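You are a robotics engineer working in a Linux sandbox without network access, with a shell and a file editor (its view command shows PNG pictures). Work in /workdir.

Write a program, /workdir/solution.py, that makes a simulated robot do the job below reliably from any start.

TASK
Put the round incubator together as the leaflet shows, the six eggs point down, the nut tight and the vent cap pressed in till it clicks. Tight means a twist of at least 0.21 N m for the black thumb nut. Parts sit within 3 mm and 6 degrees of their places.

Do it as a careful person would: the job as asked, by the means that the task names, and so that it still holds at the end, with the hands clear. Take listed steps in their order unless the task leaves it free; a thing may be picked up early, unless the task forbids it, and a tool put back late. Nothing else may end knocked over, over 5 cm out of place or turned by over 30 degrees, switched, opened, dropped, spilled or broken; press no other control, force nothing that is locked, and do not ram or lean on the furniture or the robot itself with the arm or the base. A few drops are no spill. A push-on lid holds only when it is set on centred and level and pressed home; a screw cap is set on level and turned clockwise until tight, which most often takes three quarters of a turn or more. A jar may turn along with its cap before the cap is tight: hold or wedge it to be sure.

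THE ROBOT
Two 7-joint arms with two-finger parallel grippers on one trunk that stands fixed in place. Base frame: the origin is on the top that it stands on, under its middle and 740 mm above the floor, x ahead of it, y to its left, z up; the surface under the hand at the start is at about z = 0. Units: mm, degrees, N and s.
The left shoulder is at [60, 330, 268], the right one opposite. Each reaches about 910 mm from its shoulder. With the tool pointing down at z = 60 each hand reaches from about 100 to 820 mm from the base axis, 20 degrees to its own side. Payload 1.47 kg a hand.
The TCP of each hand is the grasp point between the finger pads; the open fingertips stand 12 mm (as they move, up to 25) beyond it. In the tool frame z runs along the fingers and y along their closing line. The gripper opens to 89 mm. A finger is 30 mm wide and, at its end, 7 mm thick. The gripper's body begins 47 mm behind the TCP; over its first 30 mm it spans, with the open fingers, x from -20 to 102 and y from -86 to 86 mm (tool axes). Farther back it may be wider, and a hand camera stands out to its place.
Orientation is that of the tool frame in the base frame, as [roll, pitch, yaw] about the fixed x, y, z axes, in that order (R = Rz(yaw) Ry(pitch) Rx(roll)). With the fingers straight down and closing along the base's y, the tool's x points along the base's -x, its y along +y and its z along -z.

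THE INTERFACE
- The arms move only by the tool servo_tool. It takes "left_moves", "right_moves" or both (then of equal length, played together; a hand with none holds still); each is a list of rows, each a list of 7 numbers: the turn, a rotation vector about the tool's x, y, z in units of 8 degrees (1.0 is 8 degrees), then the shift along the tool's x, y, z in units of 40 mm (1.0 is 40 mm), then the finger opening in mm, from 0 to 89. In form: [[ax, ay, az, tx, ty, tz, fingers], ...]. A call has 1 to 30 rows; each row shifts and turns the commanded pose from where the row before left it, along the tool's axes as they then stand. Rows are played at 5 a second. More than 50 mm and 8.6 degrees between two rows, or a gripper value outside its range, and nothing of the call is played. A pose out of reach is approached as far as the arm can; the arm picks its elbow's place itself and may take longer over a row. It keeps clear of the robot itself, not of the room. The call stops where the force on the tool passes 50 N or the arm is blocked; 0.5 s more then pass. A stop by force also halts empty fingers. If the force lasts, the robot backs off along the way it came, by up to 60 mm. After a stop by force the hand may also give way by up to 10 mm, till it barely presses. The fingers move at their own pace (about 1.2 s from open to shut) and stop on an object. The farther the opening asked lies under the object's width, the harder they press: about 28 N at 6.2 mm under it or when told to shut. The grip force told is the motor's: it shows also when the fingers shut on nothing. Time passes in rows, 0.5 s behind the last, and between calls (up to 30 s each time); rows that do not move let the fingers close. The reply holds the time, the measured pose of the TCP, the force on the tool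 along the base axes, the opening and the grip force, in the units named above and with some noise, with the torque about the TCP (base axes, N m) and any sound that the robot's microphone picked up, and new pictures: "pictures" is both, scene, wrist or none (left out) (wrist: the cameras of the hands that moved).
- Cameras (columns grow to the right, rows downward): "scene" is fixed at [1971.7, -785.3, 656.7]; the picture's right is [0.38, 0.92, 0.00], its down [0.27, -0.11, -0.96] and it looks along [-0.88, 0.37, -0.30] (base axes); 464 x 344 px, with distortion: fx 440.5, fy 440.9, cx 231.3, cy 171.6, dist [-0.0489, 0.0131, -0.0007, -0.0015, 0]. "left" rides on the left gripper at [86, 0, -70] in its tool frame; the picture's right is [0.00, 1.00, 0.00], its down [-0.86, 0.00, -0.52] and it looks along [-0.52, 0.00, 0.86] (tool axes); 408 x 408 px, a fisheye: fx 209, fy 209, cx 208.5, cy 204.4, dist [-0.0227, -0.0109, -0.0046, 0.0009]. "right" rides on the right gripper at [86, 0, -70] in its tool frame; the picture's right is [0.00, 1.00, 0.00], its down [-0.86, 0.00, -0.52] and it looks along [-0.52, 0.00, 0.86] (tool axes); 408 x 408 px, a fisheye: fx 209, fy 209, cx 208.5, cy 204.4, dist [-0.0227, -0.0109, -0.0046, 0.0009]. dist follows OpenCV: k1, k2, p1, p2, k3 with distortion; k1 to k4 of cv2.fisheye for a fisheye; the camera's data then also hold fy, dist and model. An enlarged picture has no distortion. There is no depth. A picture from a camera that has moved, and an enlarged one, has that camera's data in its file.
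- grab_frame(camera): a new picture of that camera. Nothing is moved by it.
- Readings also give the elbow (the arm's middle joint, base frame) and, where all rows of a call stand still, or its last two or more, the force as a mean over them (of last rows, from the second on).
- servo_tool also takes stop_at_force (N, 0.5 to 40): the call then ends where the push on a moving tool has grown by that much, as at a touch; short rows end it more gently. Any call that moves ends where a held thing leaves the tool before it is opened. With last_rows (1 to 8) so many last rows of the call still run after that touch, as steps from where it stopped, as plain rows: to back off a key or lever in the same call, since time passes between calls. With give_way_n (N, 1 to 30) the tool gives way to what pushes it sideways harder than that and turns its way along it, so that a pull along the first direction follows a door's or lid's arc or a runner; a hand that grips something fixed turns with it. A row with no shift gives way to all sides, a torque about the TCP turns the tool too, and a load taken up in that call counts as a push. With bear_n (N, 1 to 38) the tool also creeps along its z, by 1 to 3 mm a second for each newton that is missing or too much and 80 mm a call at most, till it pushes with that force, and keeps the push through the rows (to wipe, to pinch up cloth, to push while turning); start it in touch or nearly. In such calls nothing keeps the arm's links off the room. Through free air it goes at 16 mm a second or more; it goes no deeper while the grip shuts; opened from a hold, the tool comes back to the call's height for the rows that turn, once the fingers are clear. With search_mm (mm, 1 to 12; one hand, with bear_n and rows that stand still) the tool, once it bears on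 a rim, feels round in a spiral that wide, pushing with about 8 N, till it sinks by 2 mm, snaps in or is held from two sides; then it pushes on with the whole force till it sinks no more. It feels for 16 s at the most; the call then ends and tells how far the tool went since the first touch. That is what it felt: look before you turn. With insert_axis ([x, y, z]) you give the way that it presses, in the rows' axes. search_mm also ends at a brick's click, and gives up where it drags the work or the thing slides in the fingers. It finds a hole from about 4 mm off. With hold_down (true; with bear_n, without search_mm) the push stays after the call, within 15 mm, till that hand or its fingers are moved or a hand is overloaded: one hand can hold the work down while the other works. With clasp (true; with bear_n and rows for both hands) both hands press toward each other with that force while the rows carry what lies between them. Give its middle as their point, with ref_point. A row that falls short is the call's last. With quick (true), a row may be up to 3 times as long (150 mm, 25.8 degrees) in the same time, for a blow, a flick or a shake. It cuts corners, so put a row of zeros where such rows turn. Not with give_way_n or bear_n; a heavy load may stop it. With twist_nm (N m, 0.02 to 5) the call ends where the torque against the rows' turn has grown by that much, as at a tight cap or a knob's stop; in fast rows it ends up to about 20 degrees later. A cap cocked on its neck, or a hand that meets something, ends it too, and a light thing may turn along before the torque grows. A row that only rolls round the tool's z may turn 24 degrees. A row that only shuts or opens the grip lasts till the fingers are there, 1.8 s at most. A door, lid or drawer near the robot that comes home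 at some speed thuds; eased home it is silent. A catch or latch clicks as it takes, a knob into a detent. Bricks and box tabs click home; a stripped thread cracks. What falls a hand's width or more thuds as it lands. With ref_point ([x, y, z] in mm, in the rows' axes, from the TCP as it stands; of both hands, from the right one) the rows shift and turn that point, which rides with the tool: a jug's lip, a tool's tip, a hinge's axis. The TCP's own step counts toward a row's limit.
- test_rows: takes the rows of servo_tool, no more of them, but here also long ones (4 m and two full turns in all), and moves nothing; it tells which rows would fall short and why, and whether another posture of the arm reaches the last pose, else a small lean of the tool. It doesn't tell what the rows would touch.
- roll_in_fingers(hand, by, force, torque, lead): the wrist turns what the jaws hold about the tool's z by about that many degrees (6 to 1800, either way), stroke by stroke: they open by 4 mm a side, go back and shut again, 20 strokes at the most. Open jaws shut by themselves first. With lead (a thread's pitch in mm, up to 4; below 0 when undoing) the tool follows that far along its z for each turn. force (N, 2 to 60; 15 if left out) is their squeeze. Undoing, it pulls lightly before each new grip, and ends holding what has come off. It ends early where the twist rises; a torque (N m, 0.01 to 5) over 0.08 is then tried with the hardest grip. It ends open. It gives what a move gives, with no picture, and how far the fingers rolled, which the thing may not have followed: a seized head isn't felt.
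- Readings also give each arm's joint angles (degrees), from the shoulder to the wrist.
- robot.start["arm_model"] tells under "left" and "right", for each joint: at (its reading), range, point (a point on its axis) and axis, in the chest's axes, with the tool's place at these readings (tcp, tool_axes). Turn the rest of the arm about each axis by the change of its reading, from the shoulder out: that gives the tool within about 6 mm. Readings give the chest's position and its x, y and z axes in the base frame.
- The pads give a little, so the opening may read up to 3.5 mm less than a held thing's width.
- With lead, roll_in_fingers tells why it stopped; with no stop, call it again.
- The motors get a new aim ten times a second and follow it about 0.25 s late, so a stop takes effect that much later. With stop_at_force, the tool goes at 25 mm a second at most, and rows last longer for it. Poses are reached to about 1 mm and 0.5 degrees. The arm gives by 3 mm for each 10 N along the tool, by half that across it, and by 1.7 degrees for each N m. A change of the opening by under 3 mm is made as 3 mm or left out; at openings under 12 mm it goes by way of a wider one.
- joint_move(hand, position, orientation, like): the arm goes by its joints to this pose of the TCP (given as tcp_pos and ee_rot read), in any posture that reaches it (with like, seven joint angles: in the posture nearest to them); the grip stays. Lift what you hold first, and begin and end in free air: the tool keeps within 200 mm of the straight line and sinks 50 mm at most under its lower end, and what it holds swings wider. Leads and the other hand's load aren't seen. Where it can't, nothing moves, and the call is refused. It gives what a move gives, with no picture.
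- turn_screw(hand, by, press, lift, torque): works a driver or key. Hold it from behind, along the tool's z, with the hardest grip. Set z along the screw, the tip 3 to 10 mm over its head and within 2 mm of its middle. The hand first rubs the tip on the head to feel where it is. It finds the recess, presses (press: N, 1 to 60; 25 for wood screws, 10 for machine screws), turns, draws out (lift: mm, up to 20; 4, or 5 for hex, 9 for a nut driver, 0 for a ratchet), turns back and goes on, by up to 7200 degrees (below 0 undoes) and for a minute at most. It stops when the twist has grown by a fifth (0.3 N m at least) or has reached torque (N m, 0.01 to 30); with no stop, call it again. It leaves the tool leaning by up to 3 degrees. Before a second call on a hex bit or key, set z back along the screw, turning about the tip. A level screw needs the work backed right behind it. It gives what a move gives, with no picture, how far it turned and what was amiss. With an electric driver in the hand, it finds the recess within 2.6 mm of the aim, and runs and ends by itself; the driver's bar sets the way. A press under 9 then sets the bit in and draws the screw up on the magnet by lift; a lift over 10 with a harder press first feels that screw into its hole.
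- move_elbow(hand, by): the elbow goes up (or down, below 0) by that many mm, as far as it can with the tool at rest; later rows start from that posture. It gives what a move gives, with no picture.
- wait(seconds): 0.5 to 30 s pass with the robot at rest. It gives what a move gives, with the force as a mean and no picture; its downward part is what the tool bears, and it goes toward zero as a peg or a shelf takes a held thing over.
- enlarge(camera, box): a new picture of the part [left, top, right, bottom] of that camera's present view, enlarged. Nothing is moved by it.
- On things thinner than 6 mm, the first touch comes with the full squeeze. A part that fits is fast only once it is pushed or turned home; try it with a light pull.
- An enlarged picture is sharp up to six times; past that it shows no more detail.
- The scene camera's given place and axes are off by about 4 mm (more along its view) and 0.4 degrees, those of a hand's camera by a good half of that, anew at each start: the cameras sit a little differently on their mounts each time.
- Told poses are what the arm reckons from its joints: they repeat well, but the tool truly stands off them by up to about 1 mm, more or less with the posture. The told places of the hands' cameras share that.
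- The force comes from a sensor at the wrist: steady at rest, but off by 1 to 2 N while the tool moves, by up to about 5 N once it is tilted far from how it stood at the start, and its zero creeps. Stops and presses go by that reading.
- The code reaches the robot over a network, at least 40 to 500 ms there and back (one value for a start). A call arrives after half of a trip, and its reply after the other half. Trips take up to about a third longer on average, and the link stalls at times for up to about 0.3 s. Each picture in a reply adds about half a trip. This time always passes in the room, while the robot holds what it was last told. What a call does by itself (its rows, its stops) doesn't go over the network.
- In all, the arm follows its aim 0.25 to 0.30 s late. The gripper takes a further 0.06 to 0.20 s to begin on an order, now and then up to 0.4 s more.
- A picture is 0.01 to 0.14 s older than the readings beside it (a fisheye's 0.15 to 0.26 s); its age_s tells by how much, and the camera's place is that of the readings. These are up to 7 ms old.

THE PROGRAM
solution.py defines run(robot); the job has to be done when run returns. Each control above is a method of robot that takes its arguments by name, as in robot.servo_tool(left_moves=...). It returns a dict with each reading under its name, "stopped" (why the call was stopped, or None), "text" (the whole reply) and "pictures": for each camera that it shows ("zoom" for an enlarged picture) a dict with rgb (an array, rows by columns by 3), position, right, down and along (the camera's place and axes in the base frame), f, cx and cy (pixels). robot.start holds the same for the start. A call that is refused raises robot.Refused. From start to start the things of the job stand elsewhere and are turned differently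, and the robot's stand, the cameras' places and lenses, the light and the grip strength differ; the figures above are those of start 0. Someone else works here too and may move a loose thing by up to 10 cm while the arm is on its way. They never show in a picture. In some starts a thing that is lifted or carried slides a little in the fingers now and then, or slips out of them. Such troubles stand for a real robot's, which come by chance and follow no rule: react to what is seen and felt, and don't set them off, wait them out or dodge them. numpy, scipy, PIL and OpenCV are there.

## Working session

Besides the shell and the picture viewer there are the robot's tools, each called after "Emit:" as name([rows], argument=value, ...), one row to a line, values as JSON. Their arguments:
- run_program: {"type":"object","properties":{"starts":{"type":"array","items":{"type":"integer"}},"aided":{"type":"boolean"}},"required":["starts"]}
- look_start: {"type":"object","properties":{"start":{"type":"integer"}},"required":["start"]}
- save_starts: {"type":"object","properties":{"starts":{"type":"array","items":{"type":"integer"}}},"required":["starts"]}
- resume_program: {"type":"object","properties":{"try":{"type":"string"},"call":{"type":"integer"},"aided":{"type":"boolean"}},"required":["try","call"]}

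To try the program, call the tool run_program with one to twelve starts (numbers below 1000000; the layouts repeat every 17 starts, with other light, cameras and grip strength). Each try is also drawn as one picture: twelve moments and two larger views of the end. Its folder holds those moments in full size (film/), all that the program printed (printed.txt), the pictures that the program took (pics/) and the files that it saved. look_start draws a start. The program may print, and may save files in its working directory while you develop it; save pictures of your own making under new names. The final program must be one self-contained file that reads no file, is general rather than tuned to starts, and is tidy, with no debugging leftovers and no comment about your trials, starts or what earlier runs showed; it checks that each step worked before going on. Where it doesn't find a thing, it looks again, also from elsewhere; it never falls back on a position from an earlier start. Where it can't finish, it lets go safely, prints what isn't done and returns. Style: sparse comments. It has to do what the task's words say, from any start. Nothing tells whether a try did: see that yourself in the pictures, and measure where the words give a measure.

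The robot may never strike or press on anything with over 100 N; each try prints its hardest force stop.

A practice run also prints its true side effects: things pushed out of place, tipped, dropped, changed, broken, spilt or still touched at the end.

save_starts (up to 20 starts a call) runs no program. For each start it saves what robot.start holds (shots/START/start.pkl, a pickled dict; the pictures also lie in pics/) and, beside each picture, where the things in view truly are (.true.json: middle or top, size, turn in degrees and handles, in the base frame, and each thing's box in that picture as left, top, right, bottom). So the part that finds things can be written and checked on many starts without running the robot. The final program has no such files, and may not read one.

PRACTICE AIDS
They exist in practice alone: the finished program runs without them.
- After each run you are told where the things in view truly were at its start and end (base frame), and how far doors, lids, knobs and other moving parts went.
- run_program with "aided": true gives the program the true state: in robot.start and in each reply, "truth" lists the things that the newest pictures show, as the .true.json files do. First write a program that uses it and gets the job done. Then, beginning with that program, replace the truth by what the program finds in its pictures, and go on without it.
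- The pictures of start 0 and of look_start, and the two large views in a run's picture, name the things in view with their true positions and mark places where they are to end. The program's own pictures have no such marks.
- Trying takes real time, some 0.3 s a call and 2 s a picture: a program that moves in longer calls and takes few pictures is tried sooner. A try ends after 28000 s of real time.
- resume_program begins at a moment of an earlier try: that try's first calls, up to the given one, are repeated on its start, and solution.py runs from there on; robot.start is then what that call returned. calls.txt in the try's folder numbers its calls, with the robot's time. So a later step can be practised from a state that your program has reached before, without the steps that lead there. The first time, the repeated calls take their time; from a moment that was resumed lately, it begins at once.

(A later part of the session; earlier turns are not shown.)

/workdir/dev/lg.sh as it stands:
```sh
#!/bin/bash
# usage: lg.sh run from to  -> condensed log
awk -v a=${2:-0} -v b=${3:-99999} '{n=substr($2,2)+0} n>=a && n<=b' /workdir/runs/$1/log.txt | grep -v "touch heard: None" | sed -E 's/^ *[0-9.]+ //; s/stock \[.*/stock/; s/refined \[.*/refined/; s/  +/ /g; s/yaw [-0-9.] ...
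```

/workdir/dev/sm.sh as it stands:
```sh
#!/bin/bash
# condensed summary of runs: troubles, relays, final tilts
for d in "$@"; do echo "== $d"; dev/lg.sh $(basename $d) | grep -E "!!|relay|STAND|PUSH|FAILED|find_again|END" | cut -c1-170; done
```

Emit:
run_program(starts=[1015,1016,1017,1018,1019,1021], aided=true)

```text
start 1015: the program ran to its end; ended at 1065 s after 550 calls; force stops 0; side effects: none; picture: runs/074_start1015/film.png
truly, at the start (base frame, mm): round incubator base middle [480.0, 53.0, 46.0], turned -180.0 degrees; water pot middle [713.0, 205.0, 13.0], turned -124.0 degrees; water pot middle [844.0, 64.0, 13.0], turned -106.0 degrees; water pot middle [912.0, 165.0, 13.0], turned -39.0 degrees; egg carousel middle [687.0, -21.0, 17.0], turned 91.0 degrees; hatching egg middle [394.0, 226.0, 27.0], turned -177.0 degrees; hatching egg middle [417.0, -132.0, 27.0], turned -41.0 degrees; hatching egg middle [150.0, 68.0, 31.0], turned 174.0 degrees; hatching egg middle [469.0, 219.0, 27.0], turned -76.0 degrees; hatching egg middle [500.0, -136.0, 27.0], turned -101.0 degrees; hatching egg middle [301.0, 267.0, 21.0], turned 97.0 degrees; clear dome middle [260.0, -90.0, 48.0], turned -180.0 degrees; black thumb nut middle [681.0, 310.0, 9.0], turned -74.0 degrees; vent cap middle [802.0, -194.0, 13.0], turned -138.0 degrees; leaflet middle [472.0, -308.0, 133.0], turned -178.0 degrees; hatching egg holder middle [219.0, 95.0, 13.0], turned 174.0 degrees
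truly, at the end (base frame, mm): round incubator base middle [480.0, 53.0, 46.0], turned 180.0 degrees; egg carousel middle [480.0, 46.0, 59.0], turned 120.0 degrees; hatching egg middle [510.0, 96.0, 73.0], turned -179.0 degrees; hatching egg middle [538.0, 45.0, 73.0], turned -43.0 degrees; hatching egg middle [422.0, 46.0, 73.0], turned 145.0 degrees; hatching egg middle [452.0, 96.0, 73.0], turned -97.0 degrees; hatching egg middle [451.0, -4.0, 73.0], turned -101.0 degrees; hatching egg middle [508.0, -5.0, 73.0], turned -133.0 degrees; clear dome middle [480.0, 46.0, 96.0], turned 180.0 degrees; black thumb nut middle [480.0, 45.0, 85.0], turned -121.0 degrees; vent cap middle [480.0, 46.0, 146.0], turned -107.0 degrees; leaflet middle [472.0, -308.0, 133.0], turned -178.0 degrees
twist 0.34
The incubator is put together.

start 1016: the program ran to its end; ended at 1358 s after 780 calls; force stops 0; side effects: none; picture: runs/074_start1016/film.png
truly, at the start (base frame, mm): round incubator base middle [488.0, 38.0, 46.0], turned -178.0 degrees; water pot middle [591.0, -132.0, 13.0], turned 56.0 degrees; water pot middle [725.0, 252.0, 13.0], turned 106.0 degrees; water pot middle [864.0, -9.0, 13.0], turned 85.0 degrees; egg carousel middle [730.0, 61.0, 17.0], turned -172.0 degrees; hatching egg middle [589.0, 260.0, 27.0], turned 60.0 degrees; hatching egg middle [258.0, 73.0, 31.0], turned -178.0 degrees; hatching egg middle [110.0, 105.0, 27.0], turned 54.0 degrees; hatching egg middle [304.0, 232.0, 27.0], turned 58.0 degrees; hatching egg middle [432.0, 262.0, 27.0], turned 56.0 degrees; hatching egg middle [274.0, 321.0, 27.0], turned 1.0 degrees; clear dome middle [257.0, -82.0, 48.0], turned 176.0 degrees; black thumb nut middle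 [745.0, -102.0, 9.0], turned 86.0 degrees; vent cap middle [859.0, 219.0, 13.0], turned -20.0 degrees; leaflet middle [505.0, -313.0, 133.0], turned 179.0 degrees; hatching egg holder middle [257.0, 106.0, 13.0], turned -178.0 degrees
truly, at the end (base frame, mm): round incubator base middle [487.0, 38.0, 46.0], turned -178.0 degrees; egg carousel middle [488.0, 29.0, 59.0], turned -177.0 degrees; hatching egg middle [546.0, 33.0, 73.0], turned 29.0 degrees; hatching egg middle [430.0, 26.0, 73.0], turned -176.0 degrees; hatching egg middle [519.0, -19.0, 73.0], turned 154.0 degrees; hatching egg middle [461.0, -22.0, 73.0], turned 1.0 degrees; hatching egg middle [514.0, 81.0, 73.0], turned 91.0 degrees; hatching egg middle [457.0, 77.0, 74.0], turned 40.0 degrees; clear dome middle [162.0, -132.0, 48.0], turned 86.0 degrees; black thumb nut middle [488.0, 30.0, 85.0], turned 93.0 degrees; vent cap middle [859.0, 219.0, 13.0], turned -20.0 degrees; leaflet middle [507.0, -314.0, 133.0], turned 180.0 degrees
twist 0.39
the right hand did not get through: stopped in row 18 (right hand): the held thing left the tool; the commanded pose is now the measured one
Not done: put the dome on; put the cap in; press the cap home

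start 1017: the program ran to its end; ended at 840 s after 458 calls; force stops 0; side effects: none; picture: runs/074_start1017/film.png
truly, at the start (base frame, mm): round incubator base middle [434.0, -70.0, 46.0], turned 5.0 degrees; water pot middle [491.0, 131.0, 13.0], turned -173.0 degrees; water pot middle [599.0, 183.0, 13.0], turned -166.0 degrees; water pot middle [616.0, 275.0, 13.0], turned 119.0 degrees; egg carousel middle [656.0, -2.0, 17.0], turned 175.0 degrees; hatching egg middle [268.0, 65.0, 31.0], turned -178.0 degrees; hatching egg middle [41.0, 211.0, 27.0], turned 174.0 degrees; hatching egg middle [374.0, 202.0, 27.0], turned -66.0 degrees; hatching egg middle [274.0, 318.0, 27.0], turned -12.0 degrees; hatching egg middle [287.0, 253.0, 27.0], turned 0.0 degrees; hatching egg middle [134.0, 127.0, 31.0], turned -178.0 degrees; clear dome middle [183.0, -95.0, 48.0], turned 176.0 degrees; black thumb nut middle [785.0, -102.0, 9.0], turned -121.0 degrees; vent cap middle [857.0, 108.0, 13.0], turned -104.0 degrees; leaflet middle [430.0, -319.0, 133.0], turned -180.0 degrees; hatching egg holder middle [201.0, 96.0, 13.0], turned -178.0 degrees
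truly, at the end (base frame, mm): round incubator base middle [434.0, -71.0, 46.0], turned 5.0 degrees; egg carousel middle [433.0, -63.0, 59.0], turned -175.0 degrees; hatching egg middle [401.0, -16.0, 73.0], turned -174.0 degrees; hatching egg middle [466.0, -111.0, 73.0], turned 163.0 degrees; hatching egg middle [492.0, -58.0, 73.0], turned -92.0 degrees; hatching egg middle [459.0, -11.0, 73.0], turned -23.0 degrees; hatching egg middle [376.0, -67.0, 73.0], turned 50.0 degrees; hatching egg middle [409.0, -115.0, 73.0], turned -174.0 degrees; clear dome middle [432.0, -62.0, 96.0], turned 151.0 degrees; black thumb nut middle [433.0, -63.0, 85.0], turned -110.0 degrees; vent cap middle [432.0, -62.0, 146.0], turned -129.0 degrees; leaflet middle [430.0, -319.0, 133.0], turned -180.0 degrees
twist 0.36
The incubator is put together.

start 1018: the program ran to its end; ended at 868 s after 479 calls; force stops 0; side effects: none; picture: runs/074_start1018/film.png
truly, at the start (base frame, mm): round incubator base middle [466.0, 203.0, 46.0], turned 1.0 degrees; water pot middle [525.0, -13.0, 13.0], turned 52.0 degrees; water pot middle [638.0, 281.0, 13.0], turned -96.0 degrees; water pot middle [871.0, -24.0, 13.0], turned -97.0 degrees; egg carousel middle [676.0, 25.0, 17.0], turned -178.0 degrees; hatching egg middle [311.0, 67.0, 31.0], turned -180.0 degrees; hatching egg middle [415.0, 9.0, 27.0], turned 22.0 degrees; hatching egg middle [99.0, 185.0, 27.0], turned 47.0 degrees; hatching egg middle [245.0, 66.0, 31.0], turned 105.0 degrees; hatching egg middle [314.0, 279.0, 27.0], turned -127.0 degrees; hatching egg middle [228.0, 254.0, 27.0], turned -145.0 degrees; clear dome middle [260.0, -90.0, 48.0], turned -180.0 degrees; black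 thumb nut middle [730.0, 317.0, 9.0], turned -148.0 degrees; vent cap middle [860.0, 96.0, 13.0], turned -151.0 degrees; leaflet middle [390.0, -307.0, 133.0], turned -178.0 degrees; hatching egg holder middle [245.0, 100.0, 13.0], turned 180.0 degrees
truly, at the end (base frame, mm): round incubator base middle [466.0, 203.0, 46.0], turned 1.0 degrees; egg carousel middle [466.0, 212.0, 59.0], turned -179.0 degrees; hatching egg middle [437.0, 261.0, 73.0], turned 136.0 degrees; hatching egg middle [496.0, 161.0, 73.0], turned 38.0 degrees; hatching egg middle [524.0, 212.0, 73.0], turned 48.0 degrees; hatching egg middle [439.0, 161.0, 73.0], turned 122.0 degrees; hatching egg middle [408.0, 210.0, 73.0], turned -126.0 degrees; hatching egg middle [495.0, 262.0, 73.0], turned -99.0 degrees; clear dome middle [467.0, 212.0, 96.0], turned -134.0 degrees; black thumb nut middle [466.0, 211.0, 85.0], turned -174.0 degrees; vent cap middle [467.0, 212.0, 146.0], turned -119.0 degrees; leaflet middle [390.0, -307.0, 133.0], turned -178.0 degrees
twist 0.43
The incubator is put together.

start 1019: the program ran to its end; ended at 1050 s after 530 calls; force stops 0; side effects: none; picture: runs/074_start1019/film.png
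truly, at the start (base frame, mm): round incubator base middle [330.0, -193.0, 46.0], turned -45.0 degrees; water pot middle [156.0, -253.0, 13.0], turned -33.0 degrees; water pot middle [376.0, -25.0, 13.0], turned -66.0 degrees; water pot middle [120.0, 198.0, 13.0], turned -36.0 degrees; egg carousel middle [233.0, 57.0, 17.0], turned -66.0 degrees; hatching egg middle [480.0, -59.0, 27.0], turned 146.0 degrees; hatching egg middle [618.0, -511.0, 27.0], turned -119.0 degrees; hatching egg middle [247.0, -384.0, 27.0], turned 120.0 degrees; hatching egg middle [403.0, -604.0, 27.0], turned -24.0 degrees; hatching egg middle [491.0, -149.0, 27.0], turned 43.0 degrees; hatching egg middle [341.0, -445.0, 27.0], turned 24.0 degrees; clear dome middle [587.0, -247.0, 48.0], turned -45.0 degrees; black thumb nut middle [114.0, -108.0, 9.0], turned 79.0 degrees; vent cap middle [35.0, -176.0, 13.0], turned -62.0 degrees; leaflet middle [589.0, 47.0, 133.0], turned -44.0 degrees; hatching egg holder middle [463.0, -392.0, 13.0], turned -45.0 degrees
truly, at the end (base frame, mm): round incubator base middle [332.0, -191.0, 46.0], turned -45.0 degrees; water pot middle [387.0, -199.0, 27.0], turned -33.0 degrees; water pot middle [323.0, -136.0, 27.0], turned -20.0 degrees; egg carousel middle [337.0, -186.0, 59.0], turned -104.0 degrees; hatching egg middle [323.0, -241.0, 73.0], turned 147.0 degrees; hatching egg middle [296.0, -145.0, 73.0], turned -74.0 degrees; hatching egg middle [282.0, -201.0, 73.0], turned 121.0 degrees; hatching egg middle [379.0, -226.0, 73.0], turned 50.0 degrees; hatching egg middle [393.0, -169.0, 73.0], turned 74.0 degrees; hatching egg middle [352.0, -129.0, 73.0], turned -6.0 degrees; clear dome middle [338.0, -185.0, 96.0], turned -44.0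 degrees; black thumb nut middle [337.0, -186.0, 85.0], turned 27.0 degrees; vent cap middle [338.0, -185.0, 146.0], turned -61.0 degrees; hatching egg holder middle [463.0, -392.0, 13.0], turned -45.0 degrees
the pot did not go in
twist 0.36
The incubator is put together.

start 1021: the program ran to its end; ended at 1022 s after 609 calls; force stops 0; side effects: none; picture: runs/074_start1021/film.png
truly, at the start (base frame, mm): round incubator base middle [474.0, 48.0, 46.0], turned 180.0 degrees; water pot middle [687.0, 176.0, 13.0], turned -77.0 degrees; water pot middle [605.0, -39.0, 13.0], turned -179.0 degrees; water pot middle [618.0, 110.0, 13.0], turned 161.0 degrees; egg carousel middle [795.0, -38.0, 17.0], turned 121.0 degrees; hatching egg middle [648.0, -46.0, 21.0], turned -64.0 degrees; hatching egg middle [97.0, 103.0, 27.0], turned 49.0 degrees; hatching egg middle [151.0, 216.0, 27.0], turned 109.0 degrees; hatching egg middle [311.0, 156.0, 32.0], turned 176.0 degrees; hatching egg middle [415.0, 266.0, 27.0], turned -23.0 degrees; hatching egg middle [297.0, 225.0, 27.0], turned -80.0 degrees; clear dome middle [277.0, -36.0, 48.0], turned -151.0 degrees; black thumb nut middle [713.0, 355.0, 9.0], turned 148.0 degrees; vent cap middle [810.0, 127.0, 13.0], turned 0.0 degrees; hatching egg holder middle [242.0, 132.0, 13.0], turned 174.0 degrees
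truly, at the end (base frame, mm): round incubator base middle [473.0, 48.0, 46.0], turned 180.0 degrees; egg carousel middle [474.0, 40.0, 59.0], turned 120.0 degrees; hatching egg middle [503.0, -10.0, 73.0], turned -142.0 degrees; hatching egg middle [445.0, -10.0, 73.0], turned 49.0 degrees; hatching egg middle [416.0, 40.0, 73.0], turned 170.0 degrees; hatching egg middle [445.0, 90.0, 73.0], turned -125.0 degrees; hatching egg middle [503.0, 91.0, 73.0], turned 7.0 degrees; hatching egg middle [532.0, 40.0, 73.0], turned -80.0 degrees; clear dome middle [474.0, 40.0, 96.0], turned -136.0 degrees; black thumb nut middle [473.0, 40.0, 85.0], turned 104.0 degrees; vent cap middle [474.0, 40.0, 146.0], turned -15.0 degrees
twist 0.4
The incubator is put together.
```

```bash
cd /workdir; n=$(grep -n "PLAN dome" runs/074_start1016/log.txt | head -1 | awk '{print $2}' | tr -d '#'); W=200 dev/lg.sh 074_start1016 $n 999 | head -50; grep "stock" runs/074_start1016/log.txt | tail -2 | cut -c1-600
```

```text
1254.2 #715 stock [('base', [487.0, 28.0], 0), ('carousel', [487.0, 28.0], 0), ('pot', [444.0, -0.0], 0), ('pot', [485.0, 80.0], 0), ('pot', [534.0, 4.0], 0), ('egg', [461.0, -24.0], 0), ('egg', [545.0, 31.0], 0), ('egg', [430.0, 25.0], 0), ('egg', [456.0, 77.0], 0), ('egg', [514.0, 80.0], 0), ('egg', [519.0, -21.0], 0), ('nut', [487.0, 28.0], 0), ('holder', [256.0, 106.0], 0), ('cap', [860.0, 219.0], 0)] [ 447.8 -271.7    0.6] tilt 1.0 yaw 179.7
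1350.4 #779 stock [('base', [487.0, 28.0], 0), ('carousel', [487.0, 28.0], 0), ('pot', [444.0, -0.0], 0), ('pot', [485.0, 80.0], 0), ('pot', [534.0, 4.0], 0), ('egg', [461.0, -24.0], 0), ('egg', [545.0, 31.0], 0), ('egg', [430.0, 25.0], 0), ('egg', [456.0, 77.0], 0), ('egg', [514.0, 80.0], 0), ('egg', [519.0, -21.0], 0), ('nut', [487.0, 28.0], 0), ('holder', [256.0, 106.0], 0), ('cap', [860.0, 220.0], 0)] [ 507.8 -312.5    0.6] tilt 1.0 yaw 179.9
```

```bash
cd /workdir; dev/sm.sh runs/074_start101[5789] runs/074_start1021; n=$(grep "did not go in" runs/074_start1019/log.txt | head -1 | awk '{print $2}' | tr -d '#'); dev/lg.sh 074_start1019 $((n-70)) $((n+30)) | cut -c1-130 | head -60
```

```text
== runs/074_start1015
#90 PLAN pot left [840.7 62.6 0. ] tilt 0.0 lean 53 heading -15 -> [660. 160. 0.] tilt 0.0 relay
#130 PLAN pot left [909.5 163.7 0. ] tilt 0.0 lean 60 heading -15 -> [680. 180. 0.] tilt 0.0 relay
#262 find_again nut [479. 42.5 76. ] tilt 0.0 
#375 PLAN egg left [328.8 270.2 18.1] tilt 84.1 lean 6 heading 7 -> [356.9 307.2 18.1] tilt 84.1 relay
#396 PLAN egg left [327.9 268.6 18. ] tilt 83.9 lean 6 heading 5 -> [357.4 307.2 18. ] tilt 83.9 relay
#413 PLAN egg left [357.3 307. 18. ] tilt 83.9 lean 24 heading -85 -> [360. 300. 0.] tilt 0.0 relay
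#430 PLAN egg left [356.7 306. 17.6] tilt 83.0 lean 24 heading -84 -> [360. 300. 0.] tilt 0.0 relay
#550 END real 1783
== runs/074_start1017
#206 find_again nut [431.6 -61.3 76. ] tilt 0.0 
#321 PLAN egg left [ 39.9 212. 0. ] tilt 0.0 lean 42 heading -135 -> [200. 260. 0.] tilt 0.0 relay
#401 PLAN cap left [856.5 108.1 0. ] tilt 0.0 lean 53 heading -15 -> [660. 120. 0.] tilt 0.0 relay
#458 END real 1417
== runs/074_start1018
#113 PLAN pot right [869.7 -25.5 0. ] tilt 0.0 lean 60 heading 15 -> [680. 200. 0.] tilt 0.0 relay
#235 find_again nut [467.2 213.2 76. ] tilt 0.0 
#423 PLAN cap left [862.4 97.5 0. ] tilt 0.0 lean 53 heading -15 -> [660. 120. 0.] tilt 0.0 relay
#479 END real 1427
== runs/074_start1019
#93 PLAN pot right [ 156.5 -253.9 0. ] tilt 0.0 lean 42 heading 75 -> [ 200. -100. 0.] tilt 0.0 relay
#129 PLAN pot left [118.3 199.1 0. ] tilt 0.0 lean 36 heading -90 -> [200. 240. 0.] tilt 0.0 relay
#210 !! mount the pot did not go in
#210 ONWARD [380. 0. 0.] tilt 0.0 relay
#325 find_again nut [ 338.3 -186.7 76. ] tilt 0.0 
#530 END real 1694
== runs/074_start1021
#69 STAND 146 [ 797.7 -244.2 18.5] tilt 5.0 ('right', array([ -0., 53., 265.]), 51, '[ 777.7 -344.2 0. ] tilt 0.0 ')
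#198 measure FAILED base [0. 0.]
#272 find_again nut [472.5 39.1 76. ] tilt 0.0 
#425 PLAN egg left [632.9 -67.5 17.3] tilt 82.4 lean 28 heading 52 -> [ 640. -100. 0.] tilt 0.0 relay
#446 PLAN egg left [630.8 -67.2 17.5] tilt 82.8 lean 28 heading 52 -> [ 640. -100. 0.] tilt 0.0 relay
#558 STAND 49 [ 784.5 -340.1 0.5] tilt 0.7 ('right', array([ 0., 53., 265.]), 52, '[ 797.7 -244.2 0. ] tilt 0.0 ')
#609 END real 1664
#140 truth water pot [201.0, 240.0, 40.0] tilt 1 
#141 hold [0.8] [ 0.29 -1.02 -0.21 0. 0.86 0. ] width 41.6
#143 truth water pot [199.0, 240.0, 18.0] tilt 0 
#147 truth water pot [199.0, 239.0, 13.0] tilt 0 
#147 lower [-0.09 -0.44 0.06] [0.7 0. 0.1]
#149 PLAN pot left [199.9 239.6 0. ] tilt 0.0 lean 24 heading -30 -> [ 298.4 -225.8 13.5] tilt 0.0 final
#152 examine 1 pot 0.97 [200.5 239. 0. ] tilt 0.0 moved [ 0.59 -0.53 0. ]
#155 measure pot [0.96 0.96] [200.5 239.3 0. ] tilt 0.0 moved [0.02 0.22 0. ]
#156 take True 41.2 16.4
#157 truth water pot [214.0, -180.0, 93.0] tilt 0 
#158 truth water pot [298.0, -228.0, 69.0] tilt 1 
#159 hold [0.98] [ 0.21 0.23 -0.09 -0. -0.16 -0. ] width 41.2
#160 measure base [0.43 0.78] [ 337.5 -186.2 -0. ] tilt 0.0 moved [ 2.43 2.75 -0. ]
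#161 truth water pot [299.0, -224.0, 70.0] tilt 0 
#163 truth water pot [299.0, -225.0, 38.0] tilt 0 
#167 truth water pot [299.0, -225.0, 34.0] tilt 0 
#168 lower [ 0.82 -0. 11.91] [-0.4 0.9 1.5]
#170 hold [0.99] [ 0.19 0.18 -0.09 -0. 0.07 -0. ] width 41.2
#171 measure base [0.75 0.75] [ 337.6 -186.3 -0. ] tilt 0.0 moved [ 0.13 -0.04 -0. ]
#178 truth water pot [301.0, -223.0, 38.0] tilt 0 
#178 lower [ 2.34 1.07 11.69] [0.3 1.6 0.6]
#180 hold [0.97] [-0.27 0. 0.12 -0. 0.01 -0. ] width 41.2
#181 measure base [0.73 0.73] [ 337.6 -186. -0. ] tilt 0.0 moved [-0.03 0.26 -0. ]
#189 lower [ 2.26 2.12 12. ] [0.2 1.7 0.4]
#191 hold [0.97] [ 0. 0.28 -0. -0. -0.06 -0. ] width 41.2
#192 measure base [0.75 0.75] [ 337.8 -185.9 -0. ] tilt 0.0 moved [ 0.23 0.1 -0. ]
#200 lower [ 1.25 1.99 12.4 ] [-0.1 2.2 0.9]
#202 hold [0.98] [ 0.18 -0.07 -0.08 -0. -0.23 -0. ] width 41.2
#203 measure base [0.72 0.72] [ 338. -185.2 0. ] tilt 0.0 moved [0.21 0.73 0. ]
#209 truth water pot [299.0, -223.0, 32.0] tilt 0 
#210 lower [ 1.27 0.1 11.29] [ 0. -0.2 -0.1]
#210 !! mount the pot did not go in
#210 ONWARD [380. 0. 0.] tilt 0.0 relay
#211 hold [0.69 0.54 0.53 0.69] [ 0.22 -0.29 -0.1 -0. 0.14 -0. ] width 41.2
#212 truth water pot [378.0, 2.0, 39.0] tilt 0 
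#213 hold [0.98] [-0.8 -0.69 0.36 -0. 0.11 -0. ] width 41.2
#214 truth water pot [378.0, -1.0, 40.0] tilt 0 
#215 truth water pot [378.0, -1.0, 17.0] tilt 1 
#219 truth water pot [379.0, -1.0, 13.0] tilt 0 
#219 lower [ 0.73 -0.18 0.09] [0.7 0.7 0.3]
#221 PLAN pot right [380.7 -0.2 0. ] tilt 0.0 lean 0 heading 45 -> [ 301.3 -222. 13.5] tilt 0.0 final
#227 examine 1 pot 0.97 [379.2 -1.1 0. ] tilt 0.0 moved [-1.58 -0.93 0. ]
#230 measure pot [0.96 0.96] [379.2 -1.3 -0. ] tilt 0.0 moved [ 0.01 -0.2 -0. ]
#231 take True 41.6 16.4
#232 truth water pot [302.0, -222.0, 70.0] tilt 0 
#233 hold [0.98] [0.33 0.96 0. 0. 0.01 0. ] width 41.6
#234 measure base [0.77 0.77] [ 336.3 -186.7 0. ] tilt 0.0 moved [-1.7 -1.56 0. ]
#240 truth water pot [300.0, -222.0, 27.0] tilt 0 
#240 lower [0.11 0.21 0.69] [-0.7 0. 0.5]
```

```bash
cd /workdir; ls; wc -l src/*; grep -n dome runs/074_start1016/log.txt | head -60
```

```text
dev
pics
runs
shots
solution.py
src
src_bak1
src_bak10
src_bak2
src_bak3
src_bak4
src_bak5
src_bak6
src_bak7
src_bak8
src_bak9
start0
   130 src/10_geometry.py
   232 src/20_shapes.py
    80 src/30_world.py
   164 src/40_pictures.py
   167 src/45_fitting.py
   238 src/50_finding.py
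   114 src/60_rig.py
   302 src/70_planning.py
   246 src/80_bench.py
   595 src/90_job.py
  2268 total
1:  53.7 #41 stock [('base', [490.0, 35.0], 0), ('carousel', [733.0, 66.0], 0), ('dome', [258.0, -76.0], 0), ('holder', [257.0, 107.0], 0), ('pot', [591.0, -130.0], 0), ('pot', [865.0, -7.0], 0), ('pot', [726.0, 255.0], 0), ('cap', [864.0, 218.0], 0), ('egg', [308.0, 232.0], 0), ('egg', [594.0, 260.0], 0), ('egg', [262.0, 71.0], 0), ('egg', [279.0, 320.0], 0), ('egg', [437.0, 262.0], 0), ('egg', [116.0, 102.0], 0), ('nut', [748.0, -98.0], 0)] [ 509.2 -309.2    1.1] tilt 0.7 yaw 179.3
4: 103.1 #69 refined [('base', [488.0, 29.0], 0), ('carousel', [731.0, 62.0], 0), ('dome', [257.0, -80.0], 0), ('holder', [257.0, 107.0], 0), ('pot', [590.0, -131.0], 0), ('pot', [860.0, -8.0], 0), ('pot', [722.0, 250.0], 0), ('cap', [860.0, 219.0], 0), ('egg', [306.0, 231.0], 0), ('egg', [591.0, 260.0], 0), ('egg', [255.0, 71.0], 8), ('egg', [276.0, 320.0], 0), ('egg', [434.0, 262.0], 0), ('egg', [112.0, 104.0], 0), ('nut', [745.0, -101.0], 0)] [ 506.1 -311.9    0.3] tilt 1.0 yaw 179.2
186: 823.1 #404 PLAN dome right [257.1 -80.5   0. ] tilt 0.0 yaw 0.0 lean 0 heading 45 -> [487.5  28.   48. ] tilt 0.0 yaw 2.8 final
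187: 837.4 #410   examine 1 dome 0.93 [256.6 -81.6   0. ] tilt 0.0 yaw 0.0 moved [-0.5  -1.12  0.  ]
188: 842.2 #413   measure dome [0.89 0.89] [256.  -81.6   0. ] tilt 0.0 yaw 0.0 moved [-0.61 -0.05  0.  ]
192: 848.8 #415       truth clear dome [271.0, -142.0, 59.0] tilt 175 yaw 79.0
194: 850.3 #416       truth clear dome [219.0, -174.0, 49.0] tilt 176 yaw 89.0
195: 853.0 #417       truth clear dome [216.0, -172.0, 48.0] tilt 180 yaw 89.0
196: 870.4 #431   any_way dome 0.43 from [ 319.9  -111.61  115.  ] middle [ 322.84 -111.28  110.88] [377.2 -80.8  53. ] tilt 47.1 yaw -21.2
197: 870.4 #431   find_near dome 219.5 False [471.5  24.1 123.4] tilt 0.1 yaw 2.6 propped
198: 870.4 #432   glimpse dome False [471.5  24.1 123.4] tilt 0.1 yaw 2.6
200: 919.1 #471   find_again dome [471.5  24.1 123.4] tilt 0.1 yaw 2.6
203: 986.7 #523   any_way dome 0.53 from [ 327.9  -111.61  109.  ] middle [ 324.13 -111.66  112.93] [369.4 -84.4  46.4] tilt 38.5 yaw -13.4
204: 986.7 #523   find_near dome 219.5 False [487.5  28.    0. ] tilt 0.0 yaw 92.8 
207:1058.0 #575   any_way dome 0.51 from [ 327.9  -111.61  109.  ] middle [ 331.21 -111.97  101.54] [367.9 -93.3  27.1] tilt 28.9 yaw -6.6
208:1058.0 #575   find_near dome 219.5 False [487.5  28.    0. ] tilt 0.0 yaw 92.8 
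211:1081.5 #583       truth clear dome [162.0, -132.0, 48.0] tilt 180 yaw 86.0
218:1203.1 #677   any_way dome 0.46 from [275.9  -27.61 121.  ] middle [270.46 -24.65 107.76] [297.4  12.7  36.3] tilt 32.8 yaw -8.8
219:1203.1 #677   find_near dome 219.5 False [487.5  28.    0. ] tilt 0.0 yaw 92.8 
222:1276.5 #729   any_way dome 0.44 from [275.9  -27.61 121.  ] middle [270.27 -25.   107.85] [296.2  13.5  36.6] tilt 33.1 yaw -8.6
223:1276.5 #729   find_near dome 219.5 False [487.5  28.    0. ] tilt 0.0 yaw 92.8 
```

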